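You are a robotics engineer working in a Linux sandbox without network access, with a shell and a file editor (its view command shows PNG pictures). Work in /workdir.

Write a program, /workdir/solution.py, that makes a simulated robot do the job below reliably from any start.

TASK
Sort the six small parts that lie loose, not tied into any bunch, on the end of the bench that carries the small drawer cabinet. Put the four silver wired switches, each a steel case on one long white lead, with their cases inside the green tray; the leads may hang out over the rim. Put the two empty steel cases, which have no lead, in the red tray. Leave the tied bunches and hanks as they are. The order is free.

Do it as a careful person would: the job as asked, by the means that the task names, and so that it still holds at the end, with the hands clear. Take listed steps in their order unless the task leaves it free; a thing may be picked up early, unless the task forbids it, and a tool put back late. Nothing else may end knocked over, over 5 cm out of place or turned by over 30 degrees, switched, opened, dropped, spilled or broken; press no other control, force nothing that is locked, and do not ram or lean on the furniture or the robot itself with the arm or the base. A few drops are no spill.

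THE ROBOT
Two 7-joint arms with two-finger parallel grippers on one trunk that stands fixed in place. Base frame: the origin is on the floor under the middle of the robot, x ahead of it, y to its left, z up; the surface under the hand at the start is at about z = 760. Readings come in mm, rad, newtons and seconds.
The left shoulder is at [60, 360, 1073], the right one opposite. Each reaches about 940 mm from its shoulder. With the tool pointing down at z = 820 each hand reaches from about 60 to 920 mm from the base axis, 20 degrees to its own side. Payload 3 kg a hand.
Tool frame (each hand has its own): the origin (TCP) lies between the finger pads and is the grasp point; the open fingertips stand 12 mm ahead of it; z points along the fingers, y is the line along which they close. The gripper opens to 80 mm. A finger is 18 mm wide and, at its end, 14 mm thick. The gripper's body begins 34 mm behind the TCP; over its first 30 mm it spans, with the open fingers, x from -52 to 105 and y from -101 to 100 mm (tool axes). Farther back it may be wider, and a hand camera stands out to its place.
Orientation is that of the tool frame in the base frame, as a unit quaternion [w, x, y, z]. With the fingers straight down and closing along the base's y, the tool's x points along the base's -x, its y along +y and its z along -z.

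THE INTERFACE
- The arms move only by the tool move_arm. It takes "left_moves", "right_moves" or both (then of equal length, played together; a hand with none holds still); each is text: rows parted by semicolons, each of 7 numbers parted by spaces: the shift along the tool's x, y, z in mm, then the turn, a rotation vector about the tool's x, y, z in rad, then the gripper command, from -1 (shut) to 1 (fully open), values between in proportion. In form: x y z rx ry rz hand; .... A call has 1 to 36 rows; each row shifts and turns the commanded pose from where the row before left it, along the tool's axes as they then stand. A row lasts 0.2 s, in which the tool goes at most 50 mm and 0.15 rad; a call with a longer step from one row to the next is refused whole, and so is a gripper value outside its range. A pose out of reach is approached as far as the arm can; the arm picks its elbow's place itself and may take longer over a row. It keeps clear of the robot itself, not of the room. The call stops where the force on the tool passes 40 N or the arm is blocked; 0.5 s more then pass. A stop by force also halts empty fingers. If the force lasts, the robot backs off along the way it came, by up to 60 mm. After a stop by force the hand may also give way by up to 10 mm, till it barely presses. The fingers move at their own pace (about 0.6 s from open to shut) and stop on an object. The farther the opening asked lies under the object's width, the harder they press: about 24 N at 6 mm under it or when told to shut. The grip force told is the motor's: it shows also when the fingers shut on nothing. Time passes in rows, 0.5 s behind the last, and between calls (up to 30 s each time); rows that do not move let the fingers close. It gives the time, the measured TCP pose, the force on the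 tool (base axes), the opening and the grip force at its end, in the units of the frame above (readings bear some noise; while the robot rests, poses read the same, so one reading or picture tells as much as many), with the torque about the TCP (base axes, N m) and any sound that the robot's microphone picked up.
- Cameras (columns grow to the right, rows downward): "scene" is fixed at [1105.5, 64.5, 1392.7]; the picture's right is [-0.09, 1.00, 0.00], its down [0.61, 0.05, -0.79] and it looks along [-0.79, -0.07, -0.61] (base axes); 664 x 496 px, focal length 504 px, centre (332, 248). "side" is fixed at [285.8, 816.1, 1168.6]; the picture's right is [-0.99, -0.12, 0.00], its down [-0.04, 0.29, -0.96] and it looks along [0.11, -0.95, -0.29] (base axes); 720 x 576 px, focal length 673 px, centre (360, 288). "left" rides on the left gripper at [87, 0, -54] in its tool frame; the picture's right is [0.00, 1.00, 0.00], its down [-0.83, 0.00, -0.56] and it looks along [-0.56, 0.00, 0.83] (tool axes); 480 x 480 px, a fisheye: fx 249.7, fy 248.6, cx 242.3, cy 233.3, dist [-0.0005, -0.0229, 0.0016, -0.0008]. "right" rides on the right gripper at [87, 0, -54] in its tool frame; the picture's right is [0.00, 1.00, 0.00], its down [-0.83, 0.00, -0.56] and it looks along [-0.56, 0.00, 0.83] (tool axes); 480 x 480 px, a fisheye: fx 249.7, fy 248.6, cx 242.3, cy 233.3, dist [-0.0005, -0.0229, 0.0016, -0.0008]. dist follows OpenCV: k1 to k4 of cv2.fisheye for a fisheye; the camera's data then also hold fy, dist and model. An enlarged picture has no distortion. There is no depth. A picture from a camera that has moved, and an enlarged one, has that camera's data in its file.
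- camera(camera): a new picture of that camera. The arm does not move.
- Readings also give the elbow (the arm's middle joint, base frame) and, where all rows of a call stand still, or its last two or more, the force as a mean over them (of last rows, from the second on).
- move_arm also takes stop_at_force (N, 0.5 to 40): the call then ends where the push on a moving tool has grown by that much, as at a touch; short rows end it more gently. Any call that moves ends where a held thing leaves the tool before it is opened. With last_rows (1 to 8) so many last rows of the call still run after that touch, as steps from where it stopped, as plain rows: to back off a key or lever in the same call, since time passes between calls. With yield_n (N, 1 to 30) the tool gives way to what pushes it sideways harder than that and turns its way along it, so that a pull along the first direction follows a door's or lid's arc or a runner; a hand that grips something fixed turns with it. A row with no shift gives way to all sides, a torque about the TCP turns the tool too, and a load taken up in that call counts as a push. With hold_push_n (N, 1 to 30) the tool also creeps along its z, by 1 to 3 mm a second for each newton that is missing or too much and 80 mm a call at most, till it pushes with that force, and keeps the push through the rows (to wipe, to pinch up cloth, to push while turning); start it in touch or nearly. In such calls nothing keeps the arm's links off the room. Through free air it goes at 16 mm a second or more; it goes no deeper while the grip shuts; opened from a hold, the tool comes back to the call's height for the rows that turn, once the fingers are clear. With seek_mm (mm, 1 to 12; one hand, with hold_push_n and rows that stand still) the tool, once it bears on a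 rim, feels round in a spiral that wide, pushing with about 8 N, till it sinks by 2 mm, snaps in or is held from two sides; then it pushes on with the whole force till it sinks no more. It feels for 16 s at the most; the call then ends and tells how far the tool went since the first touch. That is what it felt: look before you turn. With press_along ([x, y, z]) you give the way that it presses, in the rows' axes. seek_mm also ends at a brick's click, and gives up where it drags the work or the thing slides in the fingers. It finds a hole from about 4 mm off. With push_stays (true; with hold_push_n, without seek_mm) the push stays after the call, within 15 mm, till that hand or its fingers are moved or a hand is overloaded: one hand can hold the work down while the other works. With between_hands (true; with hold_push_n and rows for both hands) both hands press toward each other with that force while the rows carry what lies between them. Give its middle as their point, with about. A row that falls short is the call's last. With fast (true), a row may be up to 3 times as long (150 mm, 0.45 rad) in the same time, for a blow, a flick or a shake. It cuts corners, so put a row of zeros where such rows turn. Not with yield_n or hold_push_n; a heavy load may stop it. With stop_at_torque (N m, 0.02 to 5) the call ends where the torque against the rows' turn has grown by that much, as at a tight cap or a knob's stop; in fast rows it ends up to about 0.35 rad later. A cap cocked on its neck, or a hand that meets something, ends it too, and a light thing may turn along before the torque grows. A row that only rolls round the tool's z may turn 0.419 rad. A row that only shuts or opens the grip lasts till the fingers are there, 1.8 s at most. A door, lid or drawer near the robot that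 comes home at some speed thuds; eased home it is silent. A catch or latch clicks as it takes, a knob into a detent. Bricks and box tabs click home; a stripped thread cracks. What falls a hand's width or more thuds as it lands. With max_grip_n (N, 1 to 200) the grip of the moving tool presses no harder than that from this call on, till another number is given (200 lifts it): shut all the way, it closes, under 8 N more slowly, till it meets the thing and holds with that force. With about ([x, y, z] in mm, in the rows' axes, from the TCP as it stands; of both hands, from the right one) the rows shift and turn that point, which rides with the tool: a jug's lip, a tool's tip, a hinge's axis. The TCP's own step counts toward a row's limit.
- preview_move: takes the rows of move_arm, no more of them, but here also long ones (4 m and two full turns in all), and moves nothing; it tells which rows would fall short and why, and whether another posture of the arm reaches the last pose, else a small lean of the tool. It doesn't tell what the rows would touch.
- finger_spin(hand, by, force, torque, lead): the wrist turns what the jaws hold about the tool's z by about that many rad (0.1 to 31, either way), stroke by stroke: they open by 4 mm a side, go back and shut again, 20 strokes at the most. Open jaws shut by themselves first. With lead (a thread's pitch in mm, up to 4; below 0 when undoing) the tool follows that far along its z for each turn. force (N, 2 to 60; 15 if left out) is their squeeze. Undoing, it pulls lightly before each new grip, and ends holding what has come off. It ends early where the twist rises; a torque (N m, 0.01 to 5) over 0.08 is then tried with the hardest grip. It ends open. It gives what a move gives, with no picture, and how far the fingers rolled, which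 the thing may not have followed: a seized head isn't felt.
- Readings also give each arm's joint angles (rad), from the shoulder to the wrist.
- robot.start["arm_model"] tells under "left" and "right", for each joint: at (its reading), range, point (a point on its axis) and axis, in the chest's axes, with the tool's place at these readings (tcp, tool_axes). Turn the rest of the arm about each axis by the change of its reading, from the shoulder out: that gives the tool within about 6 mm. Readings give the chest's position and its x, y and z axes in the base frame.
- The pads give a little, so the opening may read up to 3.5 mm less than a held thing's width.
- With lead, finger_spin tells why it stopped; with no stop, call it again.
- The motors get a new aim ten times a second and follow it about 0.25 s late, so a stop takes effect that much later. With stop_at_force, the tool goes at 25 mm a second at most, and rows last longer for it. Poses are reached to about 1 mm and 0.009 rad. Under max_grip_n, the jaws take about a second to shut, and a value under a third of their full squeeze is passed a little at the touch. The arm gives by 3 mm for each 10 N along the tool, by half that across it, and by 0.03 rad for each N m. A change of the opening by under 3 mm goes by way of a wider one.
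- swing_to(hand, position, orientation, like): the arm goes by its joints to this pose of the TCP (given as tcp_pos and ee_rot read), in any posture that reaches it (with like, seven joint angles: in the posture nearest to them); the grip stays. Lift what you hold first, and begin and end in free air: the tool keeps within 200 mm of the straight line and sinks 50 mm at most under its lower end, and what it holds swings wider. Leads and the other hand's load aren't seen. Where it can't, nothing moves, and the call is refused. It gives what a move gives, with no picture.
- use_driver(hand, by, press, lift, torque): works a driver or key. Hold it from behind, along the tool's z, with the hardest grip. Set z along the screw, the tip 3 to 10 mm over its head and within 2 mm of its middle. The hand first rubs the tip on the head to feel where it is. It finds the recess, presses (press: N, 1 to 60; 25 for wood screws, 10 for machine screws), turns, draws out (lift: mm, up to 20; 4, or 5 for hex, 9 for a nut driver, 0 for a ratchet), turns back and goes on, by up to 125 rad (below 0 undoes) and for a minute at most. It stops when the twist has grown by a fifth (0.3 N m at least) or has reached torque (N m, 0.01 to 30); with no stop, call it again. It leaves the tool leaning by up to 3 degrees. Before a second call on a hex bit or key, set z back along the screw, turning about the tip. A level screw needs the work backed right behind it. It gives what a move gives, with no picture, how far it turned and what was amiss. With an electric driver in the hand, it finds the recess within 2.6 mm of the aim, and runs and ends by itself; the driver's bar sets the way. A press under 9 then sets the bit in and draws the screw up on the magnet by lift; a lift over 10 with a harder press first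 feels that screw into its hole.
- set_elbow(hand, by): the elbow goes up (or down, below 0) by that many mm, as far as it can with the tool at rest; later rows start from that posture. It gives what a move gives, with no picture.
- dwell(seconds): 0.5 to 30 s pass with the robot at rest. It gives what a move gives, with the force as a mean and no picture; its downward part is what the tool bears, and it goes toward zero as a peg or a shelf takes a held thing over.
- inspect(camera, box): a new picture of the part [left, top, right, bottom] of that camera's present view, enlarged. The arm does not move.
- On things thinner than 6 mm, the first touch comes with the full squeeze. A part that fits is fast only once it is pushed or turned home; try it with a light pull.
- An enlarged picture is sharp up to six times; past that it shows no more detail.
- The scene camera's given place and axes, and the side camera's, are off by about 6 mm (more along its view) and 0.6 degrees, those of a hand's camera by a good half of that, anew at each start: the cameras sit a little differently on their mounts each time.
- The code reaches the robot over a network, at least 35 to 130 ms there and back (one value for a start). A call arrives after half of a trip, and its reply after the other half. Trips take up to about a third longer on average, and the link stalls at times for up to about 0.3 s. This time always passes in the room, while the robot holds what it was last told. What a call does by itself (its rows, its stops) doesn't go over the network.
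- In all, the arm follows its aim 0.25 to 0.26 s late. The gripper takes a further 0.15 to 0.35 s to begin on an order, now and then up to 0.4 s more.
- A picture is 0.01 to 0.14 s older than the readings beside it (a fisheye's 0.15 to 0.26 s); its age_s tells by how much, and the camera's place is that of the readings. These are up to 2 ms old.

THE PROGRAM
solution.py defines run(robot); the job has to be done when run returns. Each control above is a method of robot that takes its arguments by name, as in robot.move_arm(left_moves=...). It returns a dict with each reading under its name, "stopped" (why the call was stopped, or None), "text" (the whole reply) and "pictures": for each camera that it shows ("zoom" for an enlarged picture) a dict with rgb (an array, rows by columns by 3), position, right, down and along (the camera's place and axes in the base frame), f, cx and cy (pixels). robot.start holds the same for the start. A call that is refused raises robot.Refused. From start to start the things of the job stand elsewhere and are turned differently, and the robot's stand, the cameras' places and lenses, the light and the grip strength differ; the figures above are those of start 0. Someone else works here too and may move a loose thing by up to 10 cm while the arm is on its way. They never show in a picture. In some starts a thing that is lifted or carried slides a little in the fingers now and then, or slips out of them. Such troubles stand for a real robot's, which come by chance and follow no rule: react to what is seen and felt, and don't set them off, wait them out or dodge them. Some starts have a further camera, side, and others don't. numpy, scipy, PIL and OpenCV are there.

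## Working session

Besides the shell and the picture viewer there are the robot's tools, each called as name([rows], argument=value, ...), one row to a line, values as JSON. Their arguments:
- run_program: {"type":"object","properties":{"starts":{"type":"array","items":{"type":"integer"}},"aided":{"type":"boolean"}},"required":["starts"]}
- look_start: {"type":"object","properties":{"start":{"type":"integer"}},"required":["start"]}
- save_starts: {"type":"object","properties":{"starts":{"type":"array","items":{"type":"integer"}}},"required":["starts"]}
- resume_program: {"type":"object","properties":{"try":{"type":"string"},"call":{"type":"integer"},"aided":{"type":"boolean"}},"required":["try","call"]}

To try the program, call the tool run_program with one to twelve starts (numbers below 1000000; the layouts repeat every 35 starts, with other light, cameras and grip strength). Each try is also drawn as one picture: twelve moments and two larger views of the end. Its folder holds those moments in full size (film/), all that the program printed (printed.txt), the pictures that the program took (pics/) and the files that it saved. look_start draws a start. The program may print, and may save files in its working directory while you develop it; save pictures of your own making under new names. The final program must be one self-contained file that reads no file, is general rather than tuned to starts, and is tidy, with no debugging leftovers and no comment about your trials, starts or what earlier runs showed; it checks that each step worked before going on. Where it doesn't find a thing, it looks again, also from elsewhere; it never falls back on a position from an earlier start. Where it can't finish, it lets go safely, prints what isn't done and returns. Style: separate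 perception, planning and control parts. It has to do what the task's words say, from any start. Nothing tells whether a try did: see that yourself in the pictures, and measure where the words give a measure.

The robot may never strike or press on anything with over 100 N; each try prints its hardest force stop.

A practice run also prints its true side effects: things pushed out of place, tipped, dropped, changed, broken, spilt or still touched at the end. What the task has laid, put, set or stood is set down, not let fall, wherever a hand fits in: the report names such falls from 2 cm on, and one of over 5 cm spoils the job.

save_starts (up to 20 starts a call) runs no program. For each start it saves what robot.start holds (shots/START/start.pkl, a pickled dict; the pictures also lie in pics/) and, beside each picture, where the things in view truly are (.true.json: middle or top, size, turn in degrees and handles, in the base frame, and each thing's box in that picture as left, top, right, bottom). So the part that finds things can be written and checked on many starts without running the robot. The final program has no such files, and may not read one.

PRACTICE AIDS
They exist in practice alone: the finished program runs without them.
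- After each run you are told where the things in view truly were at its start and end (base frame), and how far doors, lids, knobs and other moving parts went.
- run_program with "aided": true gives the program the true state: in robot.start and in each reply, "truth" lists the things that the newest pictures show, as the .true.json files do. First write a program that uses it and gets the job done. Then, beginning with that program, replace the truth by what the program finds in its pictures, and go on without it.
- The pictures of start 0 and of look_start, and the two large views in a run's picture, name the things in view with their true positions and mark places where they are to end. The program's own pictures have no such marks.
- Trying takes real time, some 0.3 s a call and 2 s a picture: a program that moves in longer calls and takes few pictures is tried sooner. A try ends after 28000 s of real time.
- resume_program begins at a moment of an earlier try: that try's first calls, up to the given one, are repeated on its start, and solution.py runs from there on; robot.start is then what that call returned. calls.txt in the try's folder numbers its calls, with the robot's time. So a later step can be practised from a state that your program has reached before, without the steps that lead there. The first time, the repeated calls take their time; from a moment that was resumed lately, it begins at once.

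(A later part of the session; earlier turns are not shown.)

View /workdir/view/a.png

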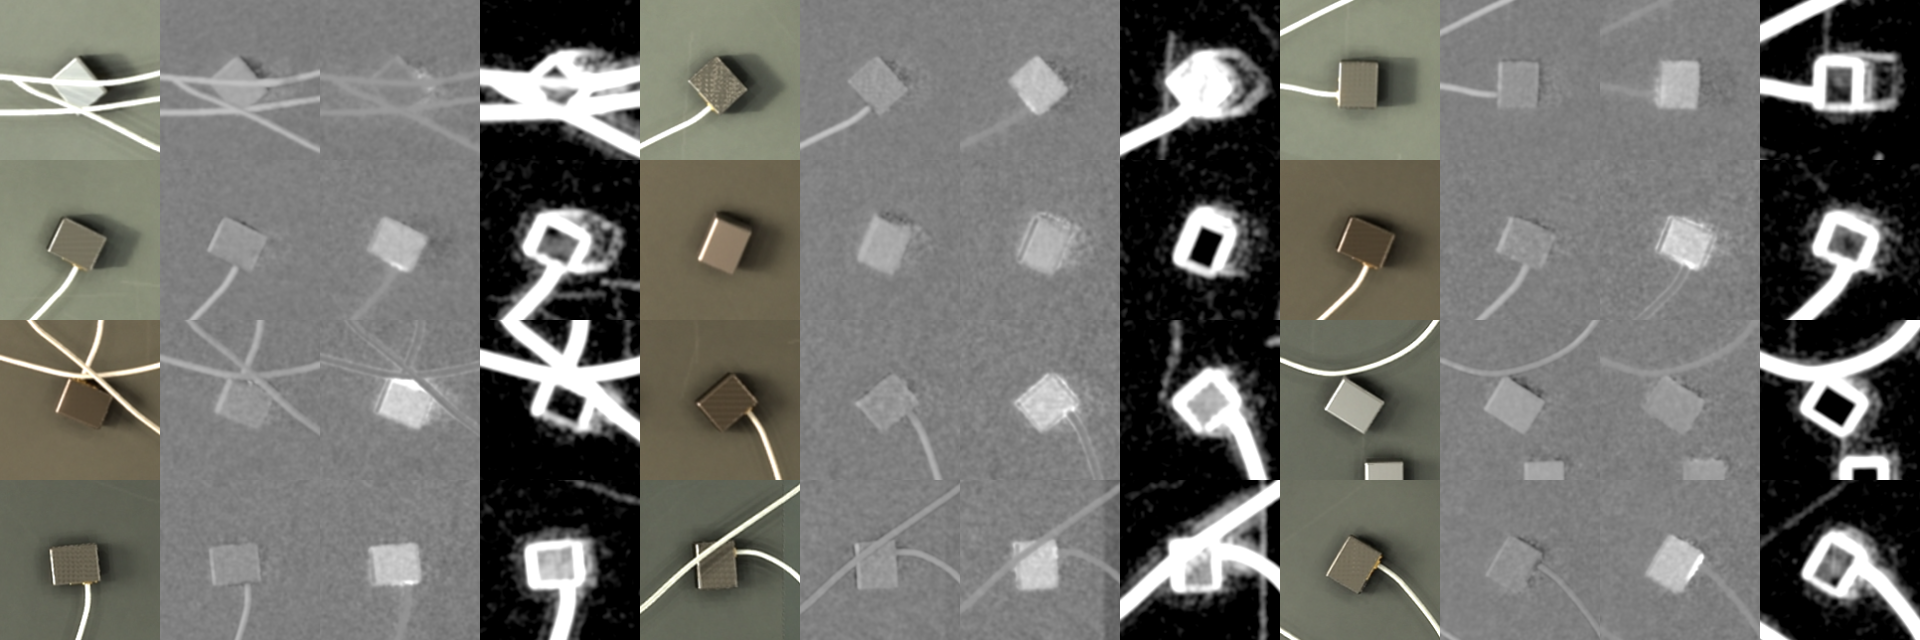

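View /workdir/view/b.png

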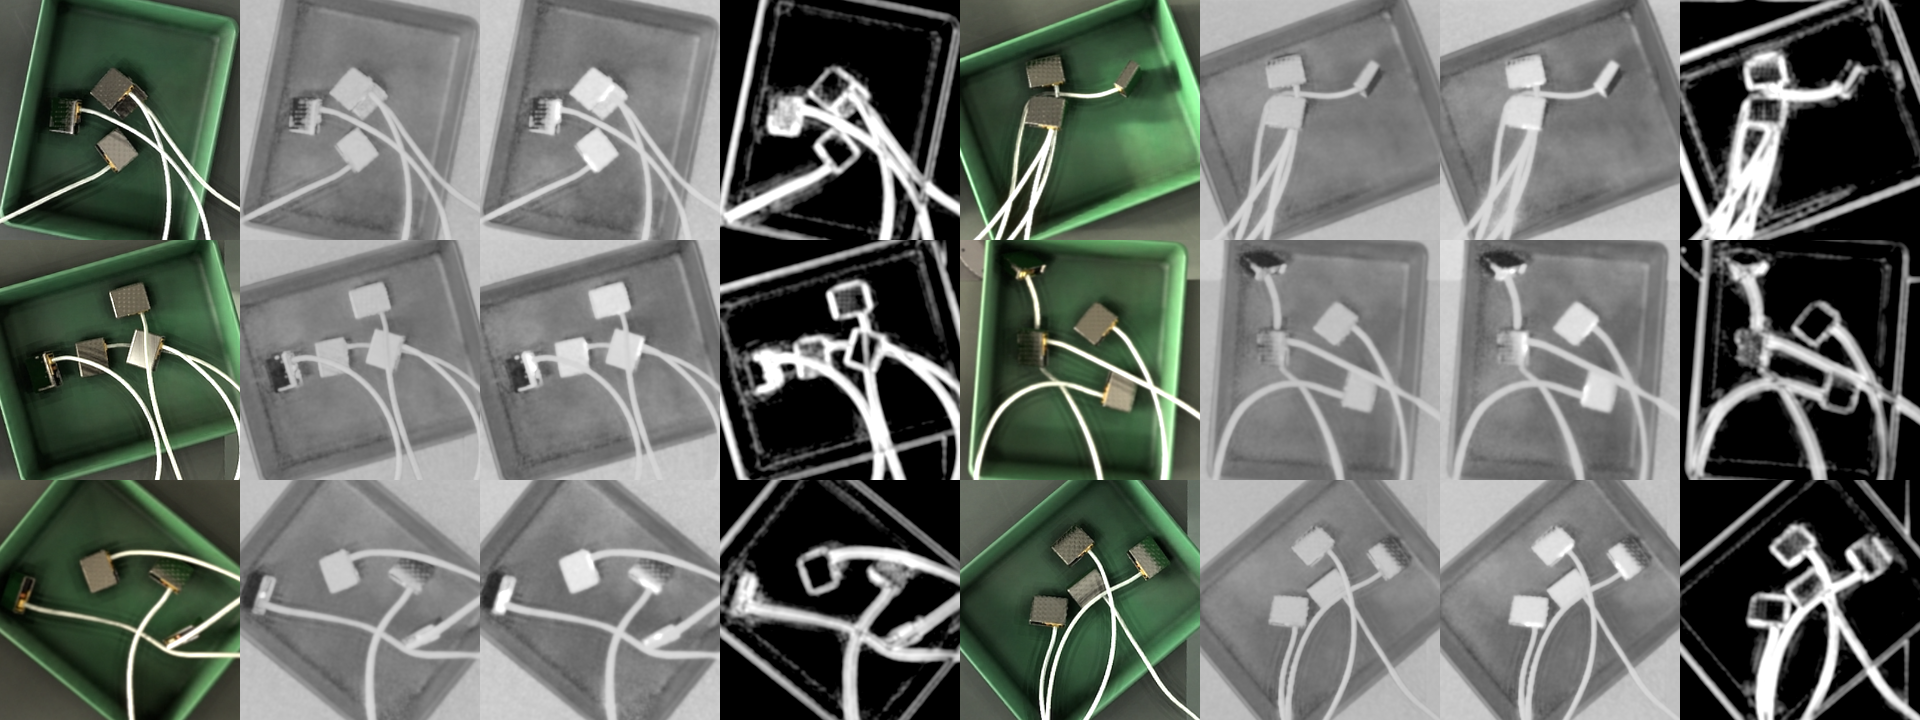

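```bash
cd /workdir; wc -l src/*; cat src/a_head.py src/b_perc.py
```

```text
  122 src/a_head.py
  216 src/b_perc.py
  103 src/c_leads.py
   75 src/d_scene.py
  216 src/e_plan.py
  156 src/f_control.py
  225 src/g_job.py
   51 src/z_debug.py
 1164 total
"""Sort the loose parts on the bench: wired switches go into the green tray, empty cases into the red.

The hand cameras map the bench from above. Parts are taken from the top of the pile down, each
switch is lifted till its springy lead hangs free, and each part is set down by touch.
Lengths are in mm and angles in rad, in the robot's base frame. A hand's pose is
[x, y, z, yaw, lean]: its fingers close at right angles to the yaw and lean about that closing line.
"""
from dataclasses import dataclass, replace
from functools import cached_property
from itertools import combinations, permutations, product

import cv2
import numpy as np
from scipy import ndimage
from scipy.optimize import least_squares
from scipy.spatial import cKDTree
from scipy.spatial.transform import Rotation

BENCH_Z = 760.0
WORK_CENTRE, WORK_HALF = np.array([540.0, 0.0]), np.array([380.0, 370.0])
CASE_SIZE, CASE_HEIGHT = np.array([24.0, 19.0]), 8.0
LEAD_LENGTH, LEAD_STEP = 363.0, 3.0
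TRAY_HALF, TRAY_WALL, TRAY_CORNER = np.array([75.0, 60.0]), 4.0, 9.0
TRAY_FLOOR_Z, TRAY_RIM_Z = BENCH_Z + 4.0, BENCH_Z + 40.0
WANTED = {"green": 4, "red": 2}


# ---------------------------------------------------------------- geometry

def unit(angle):
    return np.stack([np.cos(angle), np.sin(angle)], -1)


def heading(vector):
    return np.arctan2(vector[..., 1], vector[..., 0])


def norm(vector):
    return np.linalg.norm(vector, axis=-1)


def wrap(angle, period=2 * np.pi):
    return (angle + period / 2) % period - period / 2


def turned(points, angle):
    points = np.asarray(points, float)
    x, y, cos, sin = points[..., 0], points[..., 1], np.cos(angle), np.sin(angle)
    return np.stack([cos * x - sin * y, sin * x + cos * y], -1)


def box_distance(points, centre, angle, half):
    """Signed distance of points from a rectangle's outline, negative inside."""
    excess = np.abs(turned(points - centre, -angle)) - half
    return norm(np.maximum(excess, 0)) + np.minimum(excess.max(-1), 0)


def ramp(value, zero, one):
    return np.clip((value - zero) / (one - zero), 0, 1)


def grid(first, second):
    return np.stack(np.meshgrid(first, second, indexing="ij"), -1)


def resampled(line, spacing):
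    run = np.r_[0, np.cumsum(norm(np.diff(line, axis=0)))]
    places = np.arange(0, run[-1], spacing)
    return np.stack([np.interp(places, run, line[:, axis]) for axis in (0, 1)], -1)


@dataclass(eq=False)
class Bench:
    """The free end of the bench: x of its near edge, y of its end, and where the bunches begin."""
    near: float
    end: float
    bunch_line: np.ndarray

    def from_bunches(self, points):
        return points[..., 1] - np.interp(points[..., 0], *self.bunch_line.T)

    def margin(self, points):
        return np.min([points[..., 0] - self.near, self.end - points[..., 1], self.from_bunches(points)], 0)


@dataclass(eq=False)
class Tray:
    centre: np.ndarray
    angle: float

    def distance(self, points):
        return box_distance(points, self.centre, self.angle, TRAY_HALF)

    def moved_from(self, other):
        return norm(self.centre - other.centre) + TRAY_HALF[0] * abs(wrap(self.angle - other.angle, np.pi))

    def from_walls(self, points):
        return np.abs(self.distance(points) + TRAY_WALL / 2) - TRAY_WALL / 2


@dataclass(eq=False)
class Part:
    """A case as seen from above; `angle` is the heading of its long side."""
    centre: np.ndarray
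    angle: float
    size: np.ndarray
    score: float
    floor: float
    lead: np.ndarray = None

    @property
    def wired(self):
        return self.lead is not None

    @property
    def colour(self):
        return "green" if self.wired else "red"

    def distance(self, points):
        return box_distance(points, self.centre, self.angle, self.size / 2)


# ---------------------------------------------------------------- perception

def project(camera, points):
    """Pixels (column, row) at which a camera sees points of the base frame."""
    rays = points - camera["position"]
    x, y, z = (rays @ camera[axis] for axis in ("right", "down", "along"))
    if camera.get("model") == "fisheye":
        radius = np.hypot(x, y) + 1e-9
        theta = np.arctan2(radius, z)
        scale = theta * np.polyval([*camera["dist"][::-1], 1.0], theta ** 2) / radius
    else:
        scale = 1 / np.maximum(z, 1e-6)
    return np.stack([camera["cx"] + camera["f"] * scale * x,
                     camera["cy"] + camera.get("fy", camera["f"]) * scale * y], -1)


def at_height(points, z):
    return np.concatenate([points, np.full_like(points[..., :1], z)], -1)


class TopView:
    """Pictures from one eye point, joined and redrawn to scale on a level plane."""

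    def __init__(self, pictures, centre, half, pitch, z):
        self.pitch, self.z, self.eye = pitch, z, np.asarray(pictures[0]["position"])
        self.origin = centre - half
        self.points = grid(*(np.arange(*span, pitch, dtype=np.float64).astype(np.float32)
                             for span in zip(centre - half, centre + half)))
        self.rgb = np.zeros((*self.points.shape[:2], 3), np.float32)
        weights = np.zeros(self.points.shape[:2], np.float32)
        for picture in pictures:
            tile, weight = self.redraw(picture)
            shared = (weight > 4) & (weights > 4)
            if shared.sum() > 500:
                tile *= np.median((self.rgb[shared] + 1) / (tile[shared] + 1), 0)
            self.rgb = cv2.blendLinear(self.rgb, tile, weights, weight)
            weights += weight
        self.seen = weights > 0.1
        self.rgb[~self.seen] = self.rgb[self.seen].mean() if self.seen.any() else 1

    def redraw(self, picture):
        """A picture on the view's plane, and weights that fade towards the picture's border."""
        coarse = 4
        rows, columns = self.points.shape[:2]
        knots = grid(*(np.arange(0, count, coarse) + (coarse - 1) / 2 for count in (rows, columns)))
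        pixels = project(picture, at_height(self.origin + self.pitch * knots, self.z)).clip(-1e4, 1e4) - 0.5
        pixels = cv2.resize(pixels.astype(np.float32), None, fx=coarse, fy=coarse)[:rows, :columns]
        rgb = picture["rgb"].astype(np.float32)
        shrink = self.pitch * picture["f"] / (self.eye[2] - self.z)
        if shrink > 1.5:
            rgb = cv2.GaussianBlur(rgb, (0, 0), 0.4 * shrink)
        margin = cv2.distanceTransform(np.pad(np.ones_like(rgb[1:-1, 1:-1, 0], np.uint8), 1), cv2.DIST_C, 3)
        return (cv2.remap(image, pixels, None, cv2.INTER_LINEAR) for image in (rgb, np.minimum(margin, 60) ** 2))

    def sample(self, image, points):
        index = ((points - self.origin) / self.pitch)[..., ::-1].astype(np.float32)
        table = index.reshape(-1, index.shape[-2], 2)
        values = cv2.remap(image.astype(np.float32, copy=False), table, None, cv2.INTER_LINEAR,
                           borderMode=cv2.BORDER_REPLICATE)
        return values.reshape(points.shape[:-1] + image.shape[2:])

    def drawn_at(self, points, z):
        """Where points at height z appear on the view's plane."""
        return self.eye[:2] + (points - self.eye[:2]) * (self.eye[2] - self.z) / (self.eye[2] - z)

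    def blur(self, image, sigma):
        return cv2.GaussianBlur(image.astype(np.float32), (0, 0), sigma / self.pitch)

    def morph(self, image, operation, diameter):
        size = int(diameter / self.pitch) | 1
        disc = cv2.getStructuringElement(cv2.MORPH_ELLIPSE, (size, size))
        return cv2.morphologyEx(image.astype(np.float32), operation, disc).astype(image.dtype)

    def distance_to(self, mask):
        distance = cv2.distanceTransform((~mask).astype(np.uint8), cv2.DIST_L2, 5)
        return np.minimum(distance * self.pitch, 1000)

    @cached_property
    def log_rgb(self):
        return np.log(self.rgb + 12)

    @cached_property
    def whiteness(self):
        """About 1 on thin white things and 0 on the bench, the trays and broad bright faces."""
        pale = self.blur(self.rgb.min(-1), 0.4)
        pale = self.morph(pale, cv2.MORPH_OPEN, 1.3)
        level = np.median(self.rgb[::4, ::4].mean(-1))
        ground = np.maximum(self.morph(pale, cv2.MORPH_OPEN, 9), 0.85 * level)
        return np.log(np.maximum(pale, ground) / ground) / 0.7

    @cached_property
    def leads(self):
        return self.whiteness > 0.4

    def tinted(self, colour):
        red, green, blue = np.moveaxis(self.blur(self.log_rgb, 0.7), -1, 0)
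        if colour == "red":
            return red - np.maximum(green, blue) > 0.3
        return (green - red > 0.17) & (green - blue > 0.1)


def tray_outline(view, centre, angle, directions):
    """How far a tray's image, rim and foot together, extends in each direction."""
    corners = centre + turned(grid([-1, 1], [-1, 1]).reshape(-1, 2) * (TRAY_HALF - TRAY_CORNER), angle)
    drawn = np.vstack([view.drawn_at(corners, z) for z in (TRAY_RIM_Z, BENCH_Z)])
    return (drawn @ directions.T).max(0) + TRAY_CORNER


def find_tray(view, colour):
    """Fit the tray's outline to patches of its colour, which leads may cut apart; None if none fits."""
    mask = view.morph(view.tinted(colour), cv2.MORPH_OPEN, 2.5)
    labels, count = ndimage.label(view.morph(mask, cv2.MORPH_CLOSE, 10))
    areas = np.bincount(labels.ravel(), minlength=count + 1)[1:] * view.pitch ** 2
    patches = [(areas[i], cv2.convexHull(view.points[labels == i + 1].astype(np.float32))[:, 0])
               for i in np.argsort(-areas)[:5] if areas[i] > 200]
    directions = unit(np.linspace(0, 2 * np.pi, 72, endpoint=False))
    best, best_error = None, 4.0
    for group in (group for size in (1, 2, 3) for group in combinations(patches, size)):
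        hull = np.vstack([corners for _, corners in group])
        centre, (length, width), degrees = cv2.minAreaRect(hull)
        if sum(area for area, _ in group) < 6000 or max(length, width) > 300:
            continue
        extent = (hull @ directions.T).max(0)
        guess = [*centre, np.radians(degrees if length > width else degrees + 90)]
        fit = least_squares(lambda p: tray_outline(view, p[:2], p[2], directions) - extent,
                            guess, loss="soft_l1", x_scale=[1, 1, 0.01])
        error = np.percentile(np.abs(fit.fun), 60)
        if error < best_error:
            best, best_error = Tray(fit.x[:2], fit.x[2]), error
    if best_error > 2: LOG("   tray error %.1f" % best_error)  # DBG
    return best


def tray_mask(view, tray):
    corners = tray.centre + turned(grid([-1, 1], [-1, 1]).reshape(-1, 2) * TRAY_HALF, tray.angle)
    drawn = np.vstack([view.drawn_at(corners, z) for z in (TRAY_RIM_Z, BENCH_Z)])
    hull = cv2.convexHull(np.int32((drawn - view.origin)[:, ::-1] / view.pitch + 0.5))
    return cv2.fillConvexPoly(np.zeros(view.seen.shape, np.uint8), hull, 1) > 0


def find_bunches(view):
    """Mask of the tied bunches and hanks: broad, busy patches that run out of the view."""
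    grey = view.blur(view.log_rgb.mean(-1), 0.6)
    busy = np.hypot(*np.gradient(grey, view.pitch)) > 0.1
    dense = view.blur(busy, 6) > 0.22
    solid = ndimage.binary_fill_holes(dense) & (view.distance_to(dense) < 8)
    broad = view.distance_to(view.distance_to(~solid) > 24) < 27
    labels, count = ndimage.label(broad)
    areas = np.bincount(labels.ravel(), minlength=count + 1) * view.pitch ** 2
    tied = areas > 9000
    tied[labels[:, 0]] = True
    return broad & tied[labels]


CASE_OUTLINES = [((24, 19), 0.0), ((24, 21), 0.05), ((21, 19), 0.07), ((24, 16), 0.09),
                 ((18, 19), 0.09), ((24, 13), 0.13), ((14, 19), 0.13), ((24, 9), 0.17), ((9, 19), 0.19)]


def fit_case(view, near, reach, hidden):
    """The case outline, lying flat or tipped up, that best matches the edges around a point."""
    step = 0.5
    span, margin = int(reach / step), int(16 / step)
    offsets = grid(*[np.arange(-span - margin, span + margin + 1) * step] * 2)

    def window(image, row, column):
        return image[margin + row:margin + row + 2 * span + 1, margin + column:margin + column + 2 * span + 1]

    def edge_sums(patch, visible):
        smooth = cv2.GaussianBlur(patch, (0, 0), 1.0 / step, sigmaY=0.3 / step)
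        slope = np.abs(np.gradient(smooth, step, axis=0)).max(-1)
        slope = ndimage.maximum_filter1d(slope, 3, axis=0) * 0.6 + slope * 0.4
        strength = slope / (slope + 0.12)
        return np.cumsum(visible * strength + (1 - visible) * 0.3, 1)

    def side_pair(sums, apart, length):
        a, b = int(round(apart / 2 / step)), int(length / 2 / step) - 1
        return [(window(sums, row, b) - window(sums, row, -b - 1)) / (2 * b + 1) for row in (-a, a)]

    def best_at(angle):
        points = near + turned(offsets, angle)
        patch, visible = view.sample(view.log_rgb, points), 1 - view.sample(hidden, points)
        across = edge_sums(patch, visible)
        along = edge_sums(np.ascontiguousarray(patch.swapaxes(0, 1)), visible.T)
        best = Part(near, angle, CASE_SIZE, -1.0, view.z - CASE_HEIGHT)
        for outline, penalty in CASE_OUTLINES:
            for quarter, (first, second) in enumerate([outline, outline[::-1]]):
                sides = np.array(side_pair(across, first, second) + [s.T for s in side_pair(along, second, first)])
                score = 0.65 * sides.mean(0) + 0.35 * sides.min(0) - penalty
                peak = np.unravel_index(score.argmax(), score.shape)
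                if score[peak] > best.score:
                    best = Part(window(points, 0, 0)[peak], angle + quarter * np.pi / 2,
                                np.array(outline, float), float(score[peak]), best.floor)
        return best

    rough = max(map(best_at, np.radians(np.arange(0, 90, 5))), key=lambda part: part.score)
    return max(map(best_at, rough.angle + np.radians([-3, -1.5, 0, 1.5, 3])), key=lambda part: part.score)


def find_cases(view, ignored, threshold=0.36, limit=24):
    """Case outlines at the spots where edges of two directions meet, leads left aside."""
    hidden = ((view.distance_to(view.leads) < 1.3) | ignored).astype(np.float32)
    rows, columns = np.gradient(view.blur(view.log_rgb.mean(-1), 0.6), view.pitch)
    weight = (1 - hidden) / (rows ** 2 + columns ** 2 + 0.08 ** 2)
    weight[view.distance_to(hidden > 0) < 1.0] = 0
    a, b, c = (view.blur(weight * term, 7) for term in (rows ** 2, rows * columns, columns ** 2))
    cornered = (a + c) / 2 - np.hypot((a - c) / 2, b)
    peaks = (cornered == ndimage.maximum_filter(cornered, int(12 / view.pitch))) & (cornered > 0.004) & ~ignored
    spots = view.points[peaks][np.argsort(-cornered[peaks])[:limit]]
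    cases = []
    for case in sorted((fit_case(view, spot, 15, hidden) for spot in spots), key=lambda case: -case.score):
        apart = all(other.distance(case.centre) > 5 for other in cases)
        if case.score > threshold and apart and view.sample(ignored, case.centre[None])[0] < 0.5:
            cases.append(case)
    return cases
```

```bash
cd /workdir; cat src/c_leads.py src/d_scene.py
```

```text
def straight_edge(view, axis, start, way):
    """Coordinate of the first long straight edge met from `start` along a base axis."""
    slope = np.abs(np.gradient(view.blur(view.log_rgb, 0.5), view.pitch, axis=axis)).max(-1)
    slope = np.where(view.distance_to(view.leads) < 3, 0, slope / (slope + 0.02))
    across = np.take(view.points[..., axis], 0, 1 - axis)
    along = np.take(view.points[..., 1 - axis], 0, axis)[::8]
    profiles = []
    for skew in np.linspace(-0.03, 0.03, 41):
        line = grid(across, along)
        line[..., 0] += skew * (along - along.mean())
        profiles.append(view.sample(slope, line[..., ::1 - 2 * axis]).mean(1))
    profile = np.max(profiles, 0)
    profile -= ndimage.median_filter(profile, int(16 / view.pitch))
    outward = (across - start) * way
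    edges = outward[(outward > 0) & (profile > 0.1)]
    return start + way * (edges.min() if edges.size else outward.max())


def brass(view, point):
    """Area of brass colour around a point, in square mm."""
    patch = view.sample(view.log_rgb, point + grid(*[np.arange(-6, 6.1, 0.25)] * 2))
    patch = patch - np.median(view.log_rgb[::4, ::4], (0, 1))
    red, green, blue = np.moveaxis(patch, -1, 0)
    return float((ramp(red - blue, 0.25, 0.5) * (red > green) * (green - blue > red - green)).sum() / 16)


def lead_root(view, case):
    """Where and which way a lead leaves a case, and how clearly: it must end there, not pass over."""
    best = (-1.0, case.centre, 0.0)
    for side in range(4):
        outward = case.angle + side * np.pi / 2
        depth, width = case.size[side % 2] / 2, case.size[1 - side % 2] / 2
        offsets = np.arange(-width + 1.5, width - 1, 0.5)
        roots = case.centre + turned(grid([depth], offsets)[0], outward)
        bends = np.radians(np.arange(-45, 46, 5))
        rays = roots[:, None, None] + unit(outward + bends)[:, None] * np.arange(-9, 13)[:, None]
        white = np.minimum(view.sample(view.whiteness, rays), 0.8) / 0.8
        clarity = (white[..., 12:].mean(-1) + white[..., 12:].min(-1)) / 2 - 0.7 * white[..., :7].mean(-1)
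        clarity -= 0.6 * bends ** 2 + 0.1 * (side % 2 == 0) + 0.02 * np.abs(np.abs(offsets) - width / 2)[:, None]
        i, j = np.unravel_index(clarity.argmax(), clarity.shape)
        value = clarity[i, j] + 0.3 * ramp(brass(view, roots[i]), 0, 3)
        if value > best[0]:
            best = (value, roots[i], outward + bends[j])
    return best


def centred(view, line):
    """A traced line, shifted onto the middle of the lead under it."""
    normals = unit(heading(np.gradient(line, axis=0)) + np.pi / 2)
    offsets = np.linspace(-2.5, 2.5, 21)
    white = view.sample(view.whiteness, line[:, None] + normals[:, None] * offsets[:, None]) + 0.01
    shift = ndimage.median_filter(white @ offsets / white.sum(1), 7, mode="mirror")
    return line + normals * ndimage.gaussian_filter1d(shift, 1.0)[:, None]


def trace_lead(view, root, direction):
    """Follow a lead from its root by a beam search that lets the curvature change only slowly."""
    ridge = view.blur(ramp(view.whiteness, 0.15, 0.5), 0.6)
    changes = 0.004 * np.sinh(np.linspace(-4, 4, 11))
    headings, curls = grid(direction + np.linspace(-0.4, 0.4, 9), np.linspace(-0.3, 0.3, 21)).reshape(-1, 2).T
    paths, totals = np.tile(root, (len(curls), 1, 1)), -5 * curls ** 2
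    best, best_total = np.array([root, root + LEAD_STEP * unit(direction)]), 0.0
    for run in np.arange(0, LEAD_LENGTH, LEAD_STEP):
        bends = curls[:, None] + changes
        ahead = headings[:, None] + bends
        ends = paths[:, -1, None] + LEAD_STEP * unit(ahead)
        stiffness = 200 + 800 * ramp(run, 30, 100)
        gain = view.sample(ridge, ends) - 0.4 - stiffness * (changes ** 2 + 0.01 * bends ** 2)
        scores = (totals[:, None] + gain).ravel()
        order = np.argsort(-scores)
        bends, ahead, ends = bends.ravel(), ahead.ravel(), ends.reshape(-1, 2)
        cells = np.round(np.c_[ends / 0.8, ahead / 0.05, bends / 0.015][order]) @ [1e10, 1e6, 1e3, 1]
        keep = order[np.sort(np.unique(cells, return_index=True)[1])[:800]]
        paths = np.concatenate([paths[keep // len(changes)], ends[keep, None]], 1)
        headings, curls, totals = ahead[keep], bends[keep], scores[keep]
        if totals[0] > best_total:
            best, best_total = paths[0], totals[0]
        elif totals[0] < best_total - 12:
            break
    return centred(view, best)


def crossings(view, first, second):
    """Where two leads meet: the run along each, and the chance that the first lies below.

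    The lower lead is dimmed where the flanks and the shadow of the upper one pass over it.
    """
    spacing = 0.25
    lines = [resampled(lead, spacing) for lead in (first, second)]
    gaps, partners = cKDTree(lines[1]).query(lines[0])
    dips = []
    for line in lines:
        light = ndimage.gaussian_filter1d(view.sample(view.log_rgb, line).mean(-1), 1.0)
        dips.append(ndimage.grey_closing(light, int(14 / spacing)) - light)
    found = []
    for (stretch,) in ndimage.find_objects(ndimage.label(gaps < 3.0)[0]):
        places = [np.arange(stretch.start, stretch.stop), partners[stretch]]
        a, b = (dip[place].max() + dip[place].mean() for dip, place in zip(dips, places))
        found.append((places[0].min() * spacing, places[1].min() * spacing,
                      0.5 + 0.5 * np.tanh(3 * (a - b) / (a + b + 0.03))))
    return found


def find_bench(view):
    bunches = np.where(find_bunches(view), view.points[..., 1], view.origin[1]).max(1)
    bunches = np.maximum(ndimage.maximum_filter1d(bunches, int(10 / view.pitch)), np.percentile(bunches, 90) - 60)
    return Bench(straight_edge(view, 0, 330, -1), straight_edge(view, 1, 100, 1), np.c_[view.points[:, 0, 0], bunches])


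def attach_leads(view, cases):
    """Give each case the lead that starts at it; a trace along other cases' leads is not its own."""
    taken = np.full((1, 2), 1e6)
    for (clarity, *start), case in sorted(((lead_root(view, case), case) for case in cases), key=lambda c: -c[0][0]):
        if clarity > 0.55:
            lead = trace_lead(view, *start)
            if clarity > 1.1 or np.mean(cKDTree(taken).query(lead)[0] < 2.5) < 0.7:
                case.lead, taken = lead, np.vstack([taken, lead])
    return cases


def find_loose_parts(view, bench, trays):
    in_trays = np.any([tray_mask(view, tray) for tray in trays.values()], 0)
    ignored = (view.distance_to(in_trays | ~view.seen) < 2) | (bench.margin(view.points) < 0)
    return attach_leads(view, find_cases(view, ignored))


def face_of(view, case):
    """Grain and shade of a case's top against its surroundings, as log ratios. A switch is knurled."""
    grey = view.log_rgb.mean(-1)
    grain = np.abs(view.blur(grey, 0.25) - view.blur(grey, 0.8))
    distance, clear = case.distance(view.points), view.distance_to(view.leads) > 2.5
    face, around = clear & (distance < -3), clear & (distance > 4) & (distance < 12)
    if min(face.sum(), around.sum()) < 20:
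        return 0.0, 1.0
    shade = np.abs(np.median(view.log_rgb[face], 0) - np.median(view.log_rgb[around], 0)).max()
    return np.log((np.median(grain[face]) + 1e-4) / (np.median(grain[around]) + 1e-4)), shade


def examine(view, guess):
    """The part that a close view shows where one was seen from afar; None if there is none."""
    case = fit_case(view, guess.centre, 12, (view.distance_to(view.leads) < 1.3).astype(np.float32))
    grain, shade = face_of(view, case)
    clarity, root, direction = lead_root(view, case)
    LOG("  examine", case.centre.round(1), case.size, "score %.2f grain %.2f shade %.2f clarity %.2f" % (case.score, grain, shade, clarity))  # DBG
    if case.score < 0.36 or (grain < 0.5 and shade < 0.08):
        return None
    if clarity + 0.25 * np.clip(grain - 0.4, -1, 1) + 0.1 * guess.wired > 0.75:
        case.lead = trace_lead(view, root, direction)
        beyond = np.abs(turned(root - case.centre, -case.angle)) - case.size / 2
        if beyond[0] > beyond[1]:
            case.angle, case.size = case.angle + np.pi / 2, case.size[::-1]
    return case


@dataclass(eq=False)
class Scene:
    view: TopView
    bench: Bench
    trays: dict
    parts: list


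class Contents:
    """What lies in a tray, from a view straight above it."""

    def __init__(self, view, tray, colour):
        self.view, self.tray = view, tray
        inside = tray.distance(view.points) < -TRAY_WALL
        self.from_leads = view.distance_to(view.leads & inside)
        steel = inside & ~view.tinted(colour) & (self.from_leads > 1) & (view.rgb.max(-1) > 30)
        self.cases = [case for case in find_cases(view, ~inside)
                      if steel[case.distance(view.points) < 0].mean() > 0.15
                      and case.score + 0.1 * lead_root(view, case)[0] > 0.46]
        self.from_cases = view.distance_to(view.morph(steel, cv2.MORPH_OPEN, 7))
        for case in self.cases:
            self.from_cases = np.minimum(self.from_cases, case.distance(view.points).clip(0))
```

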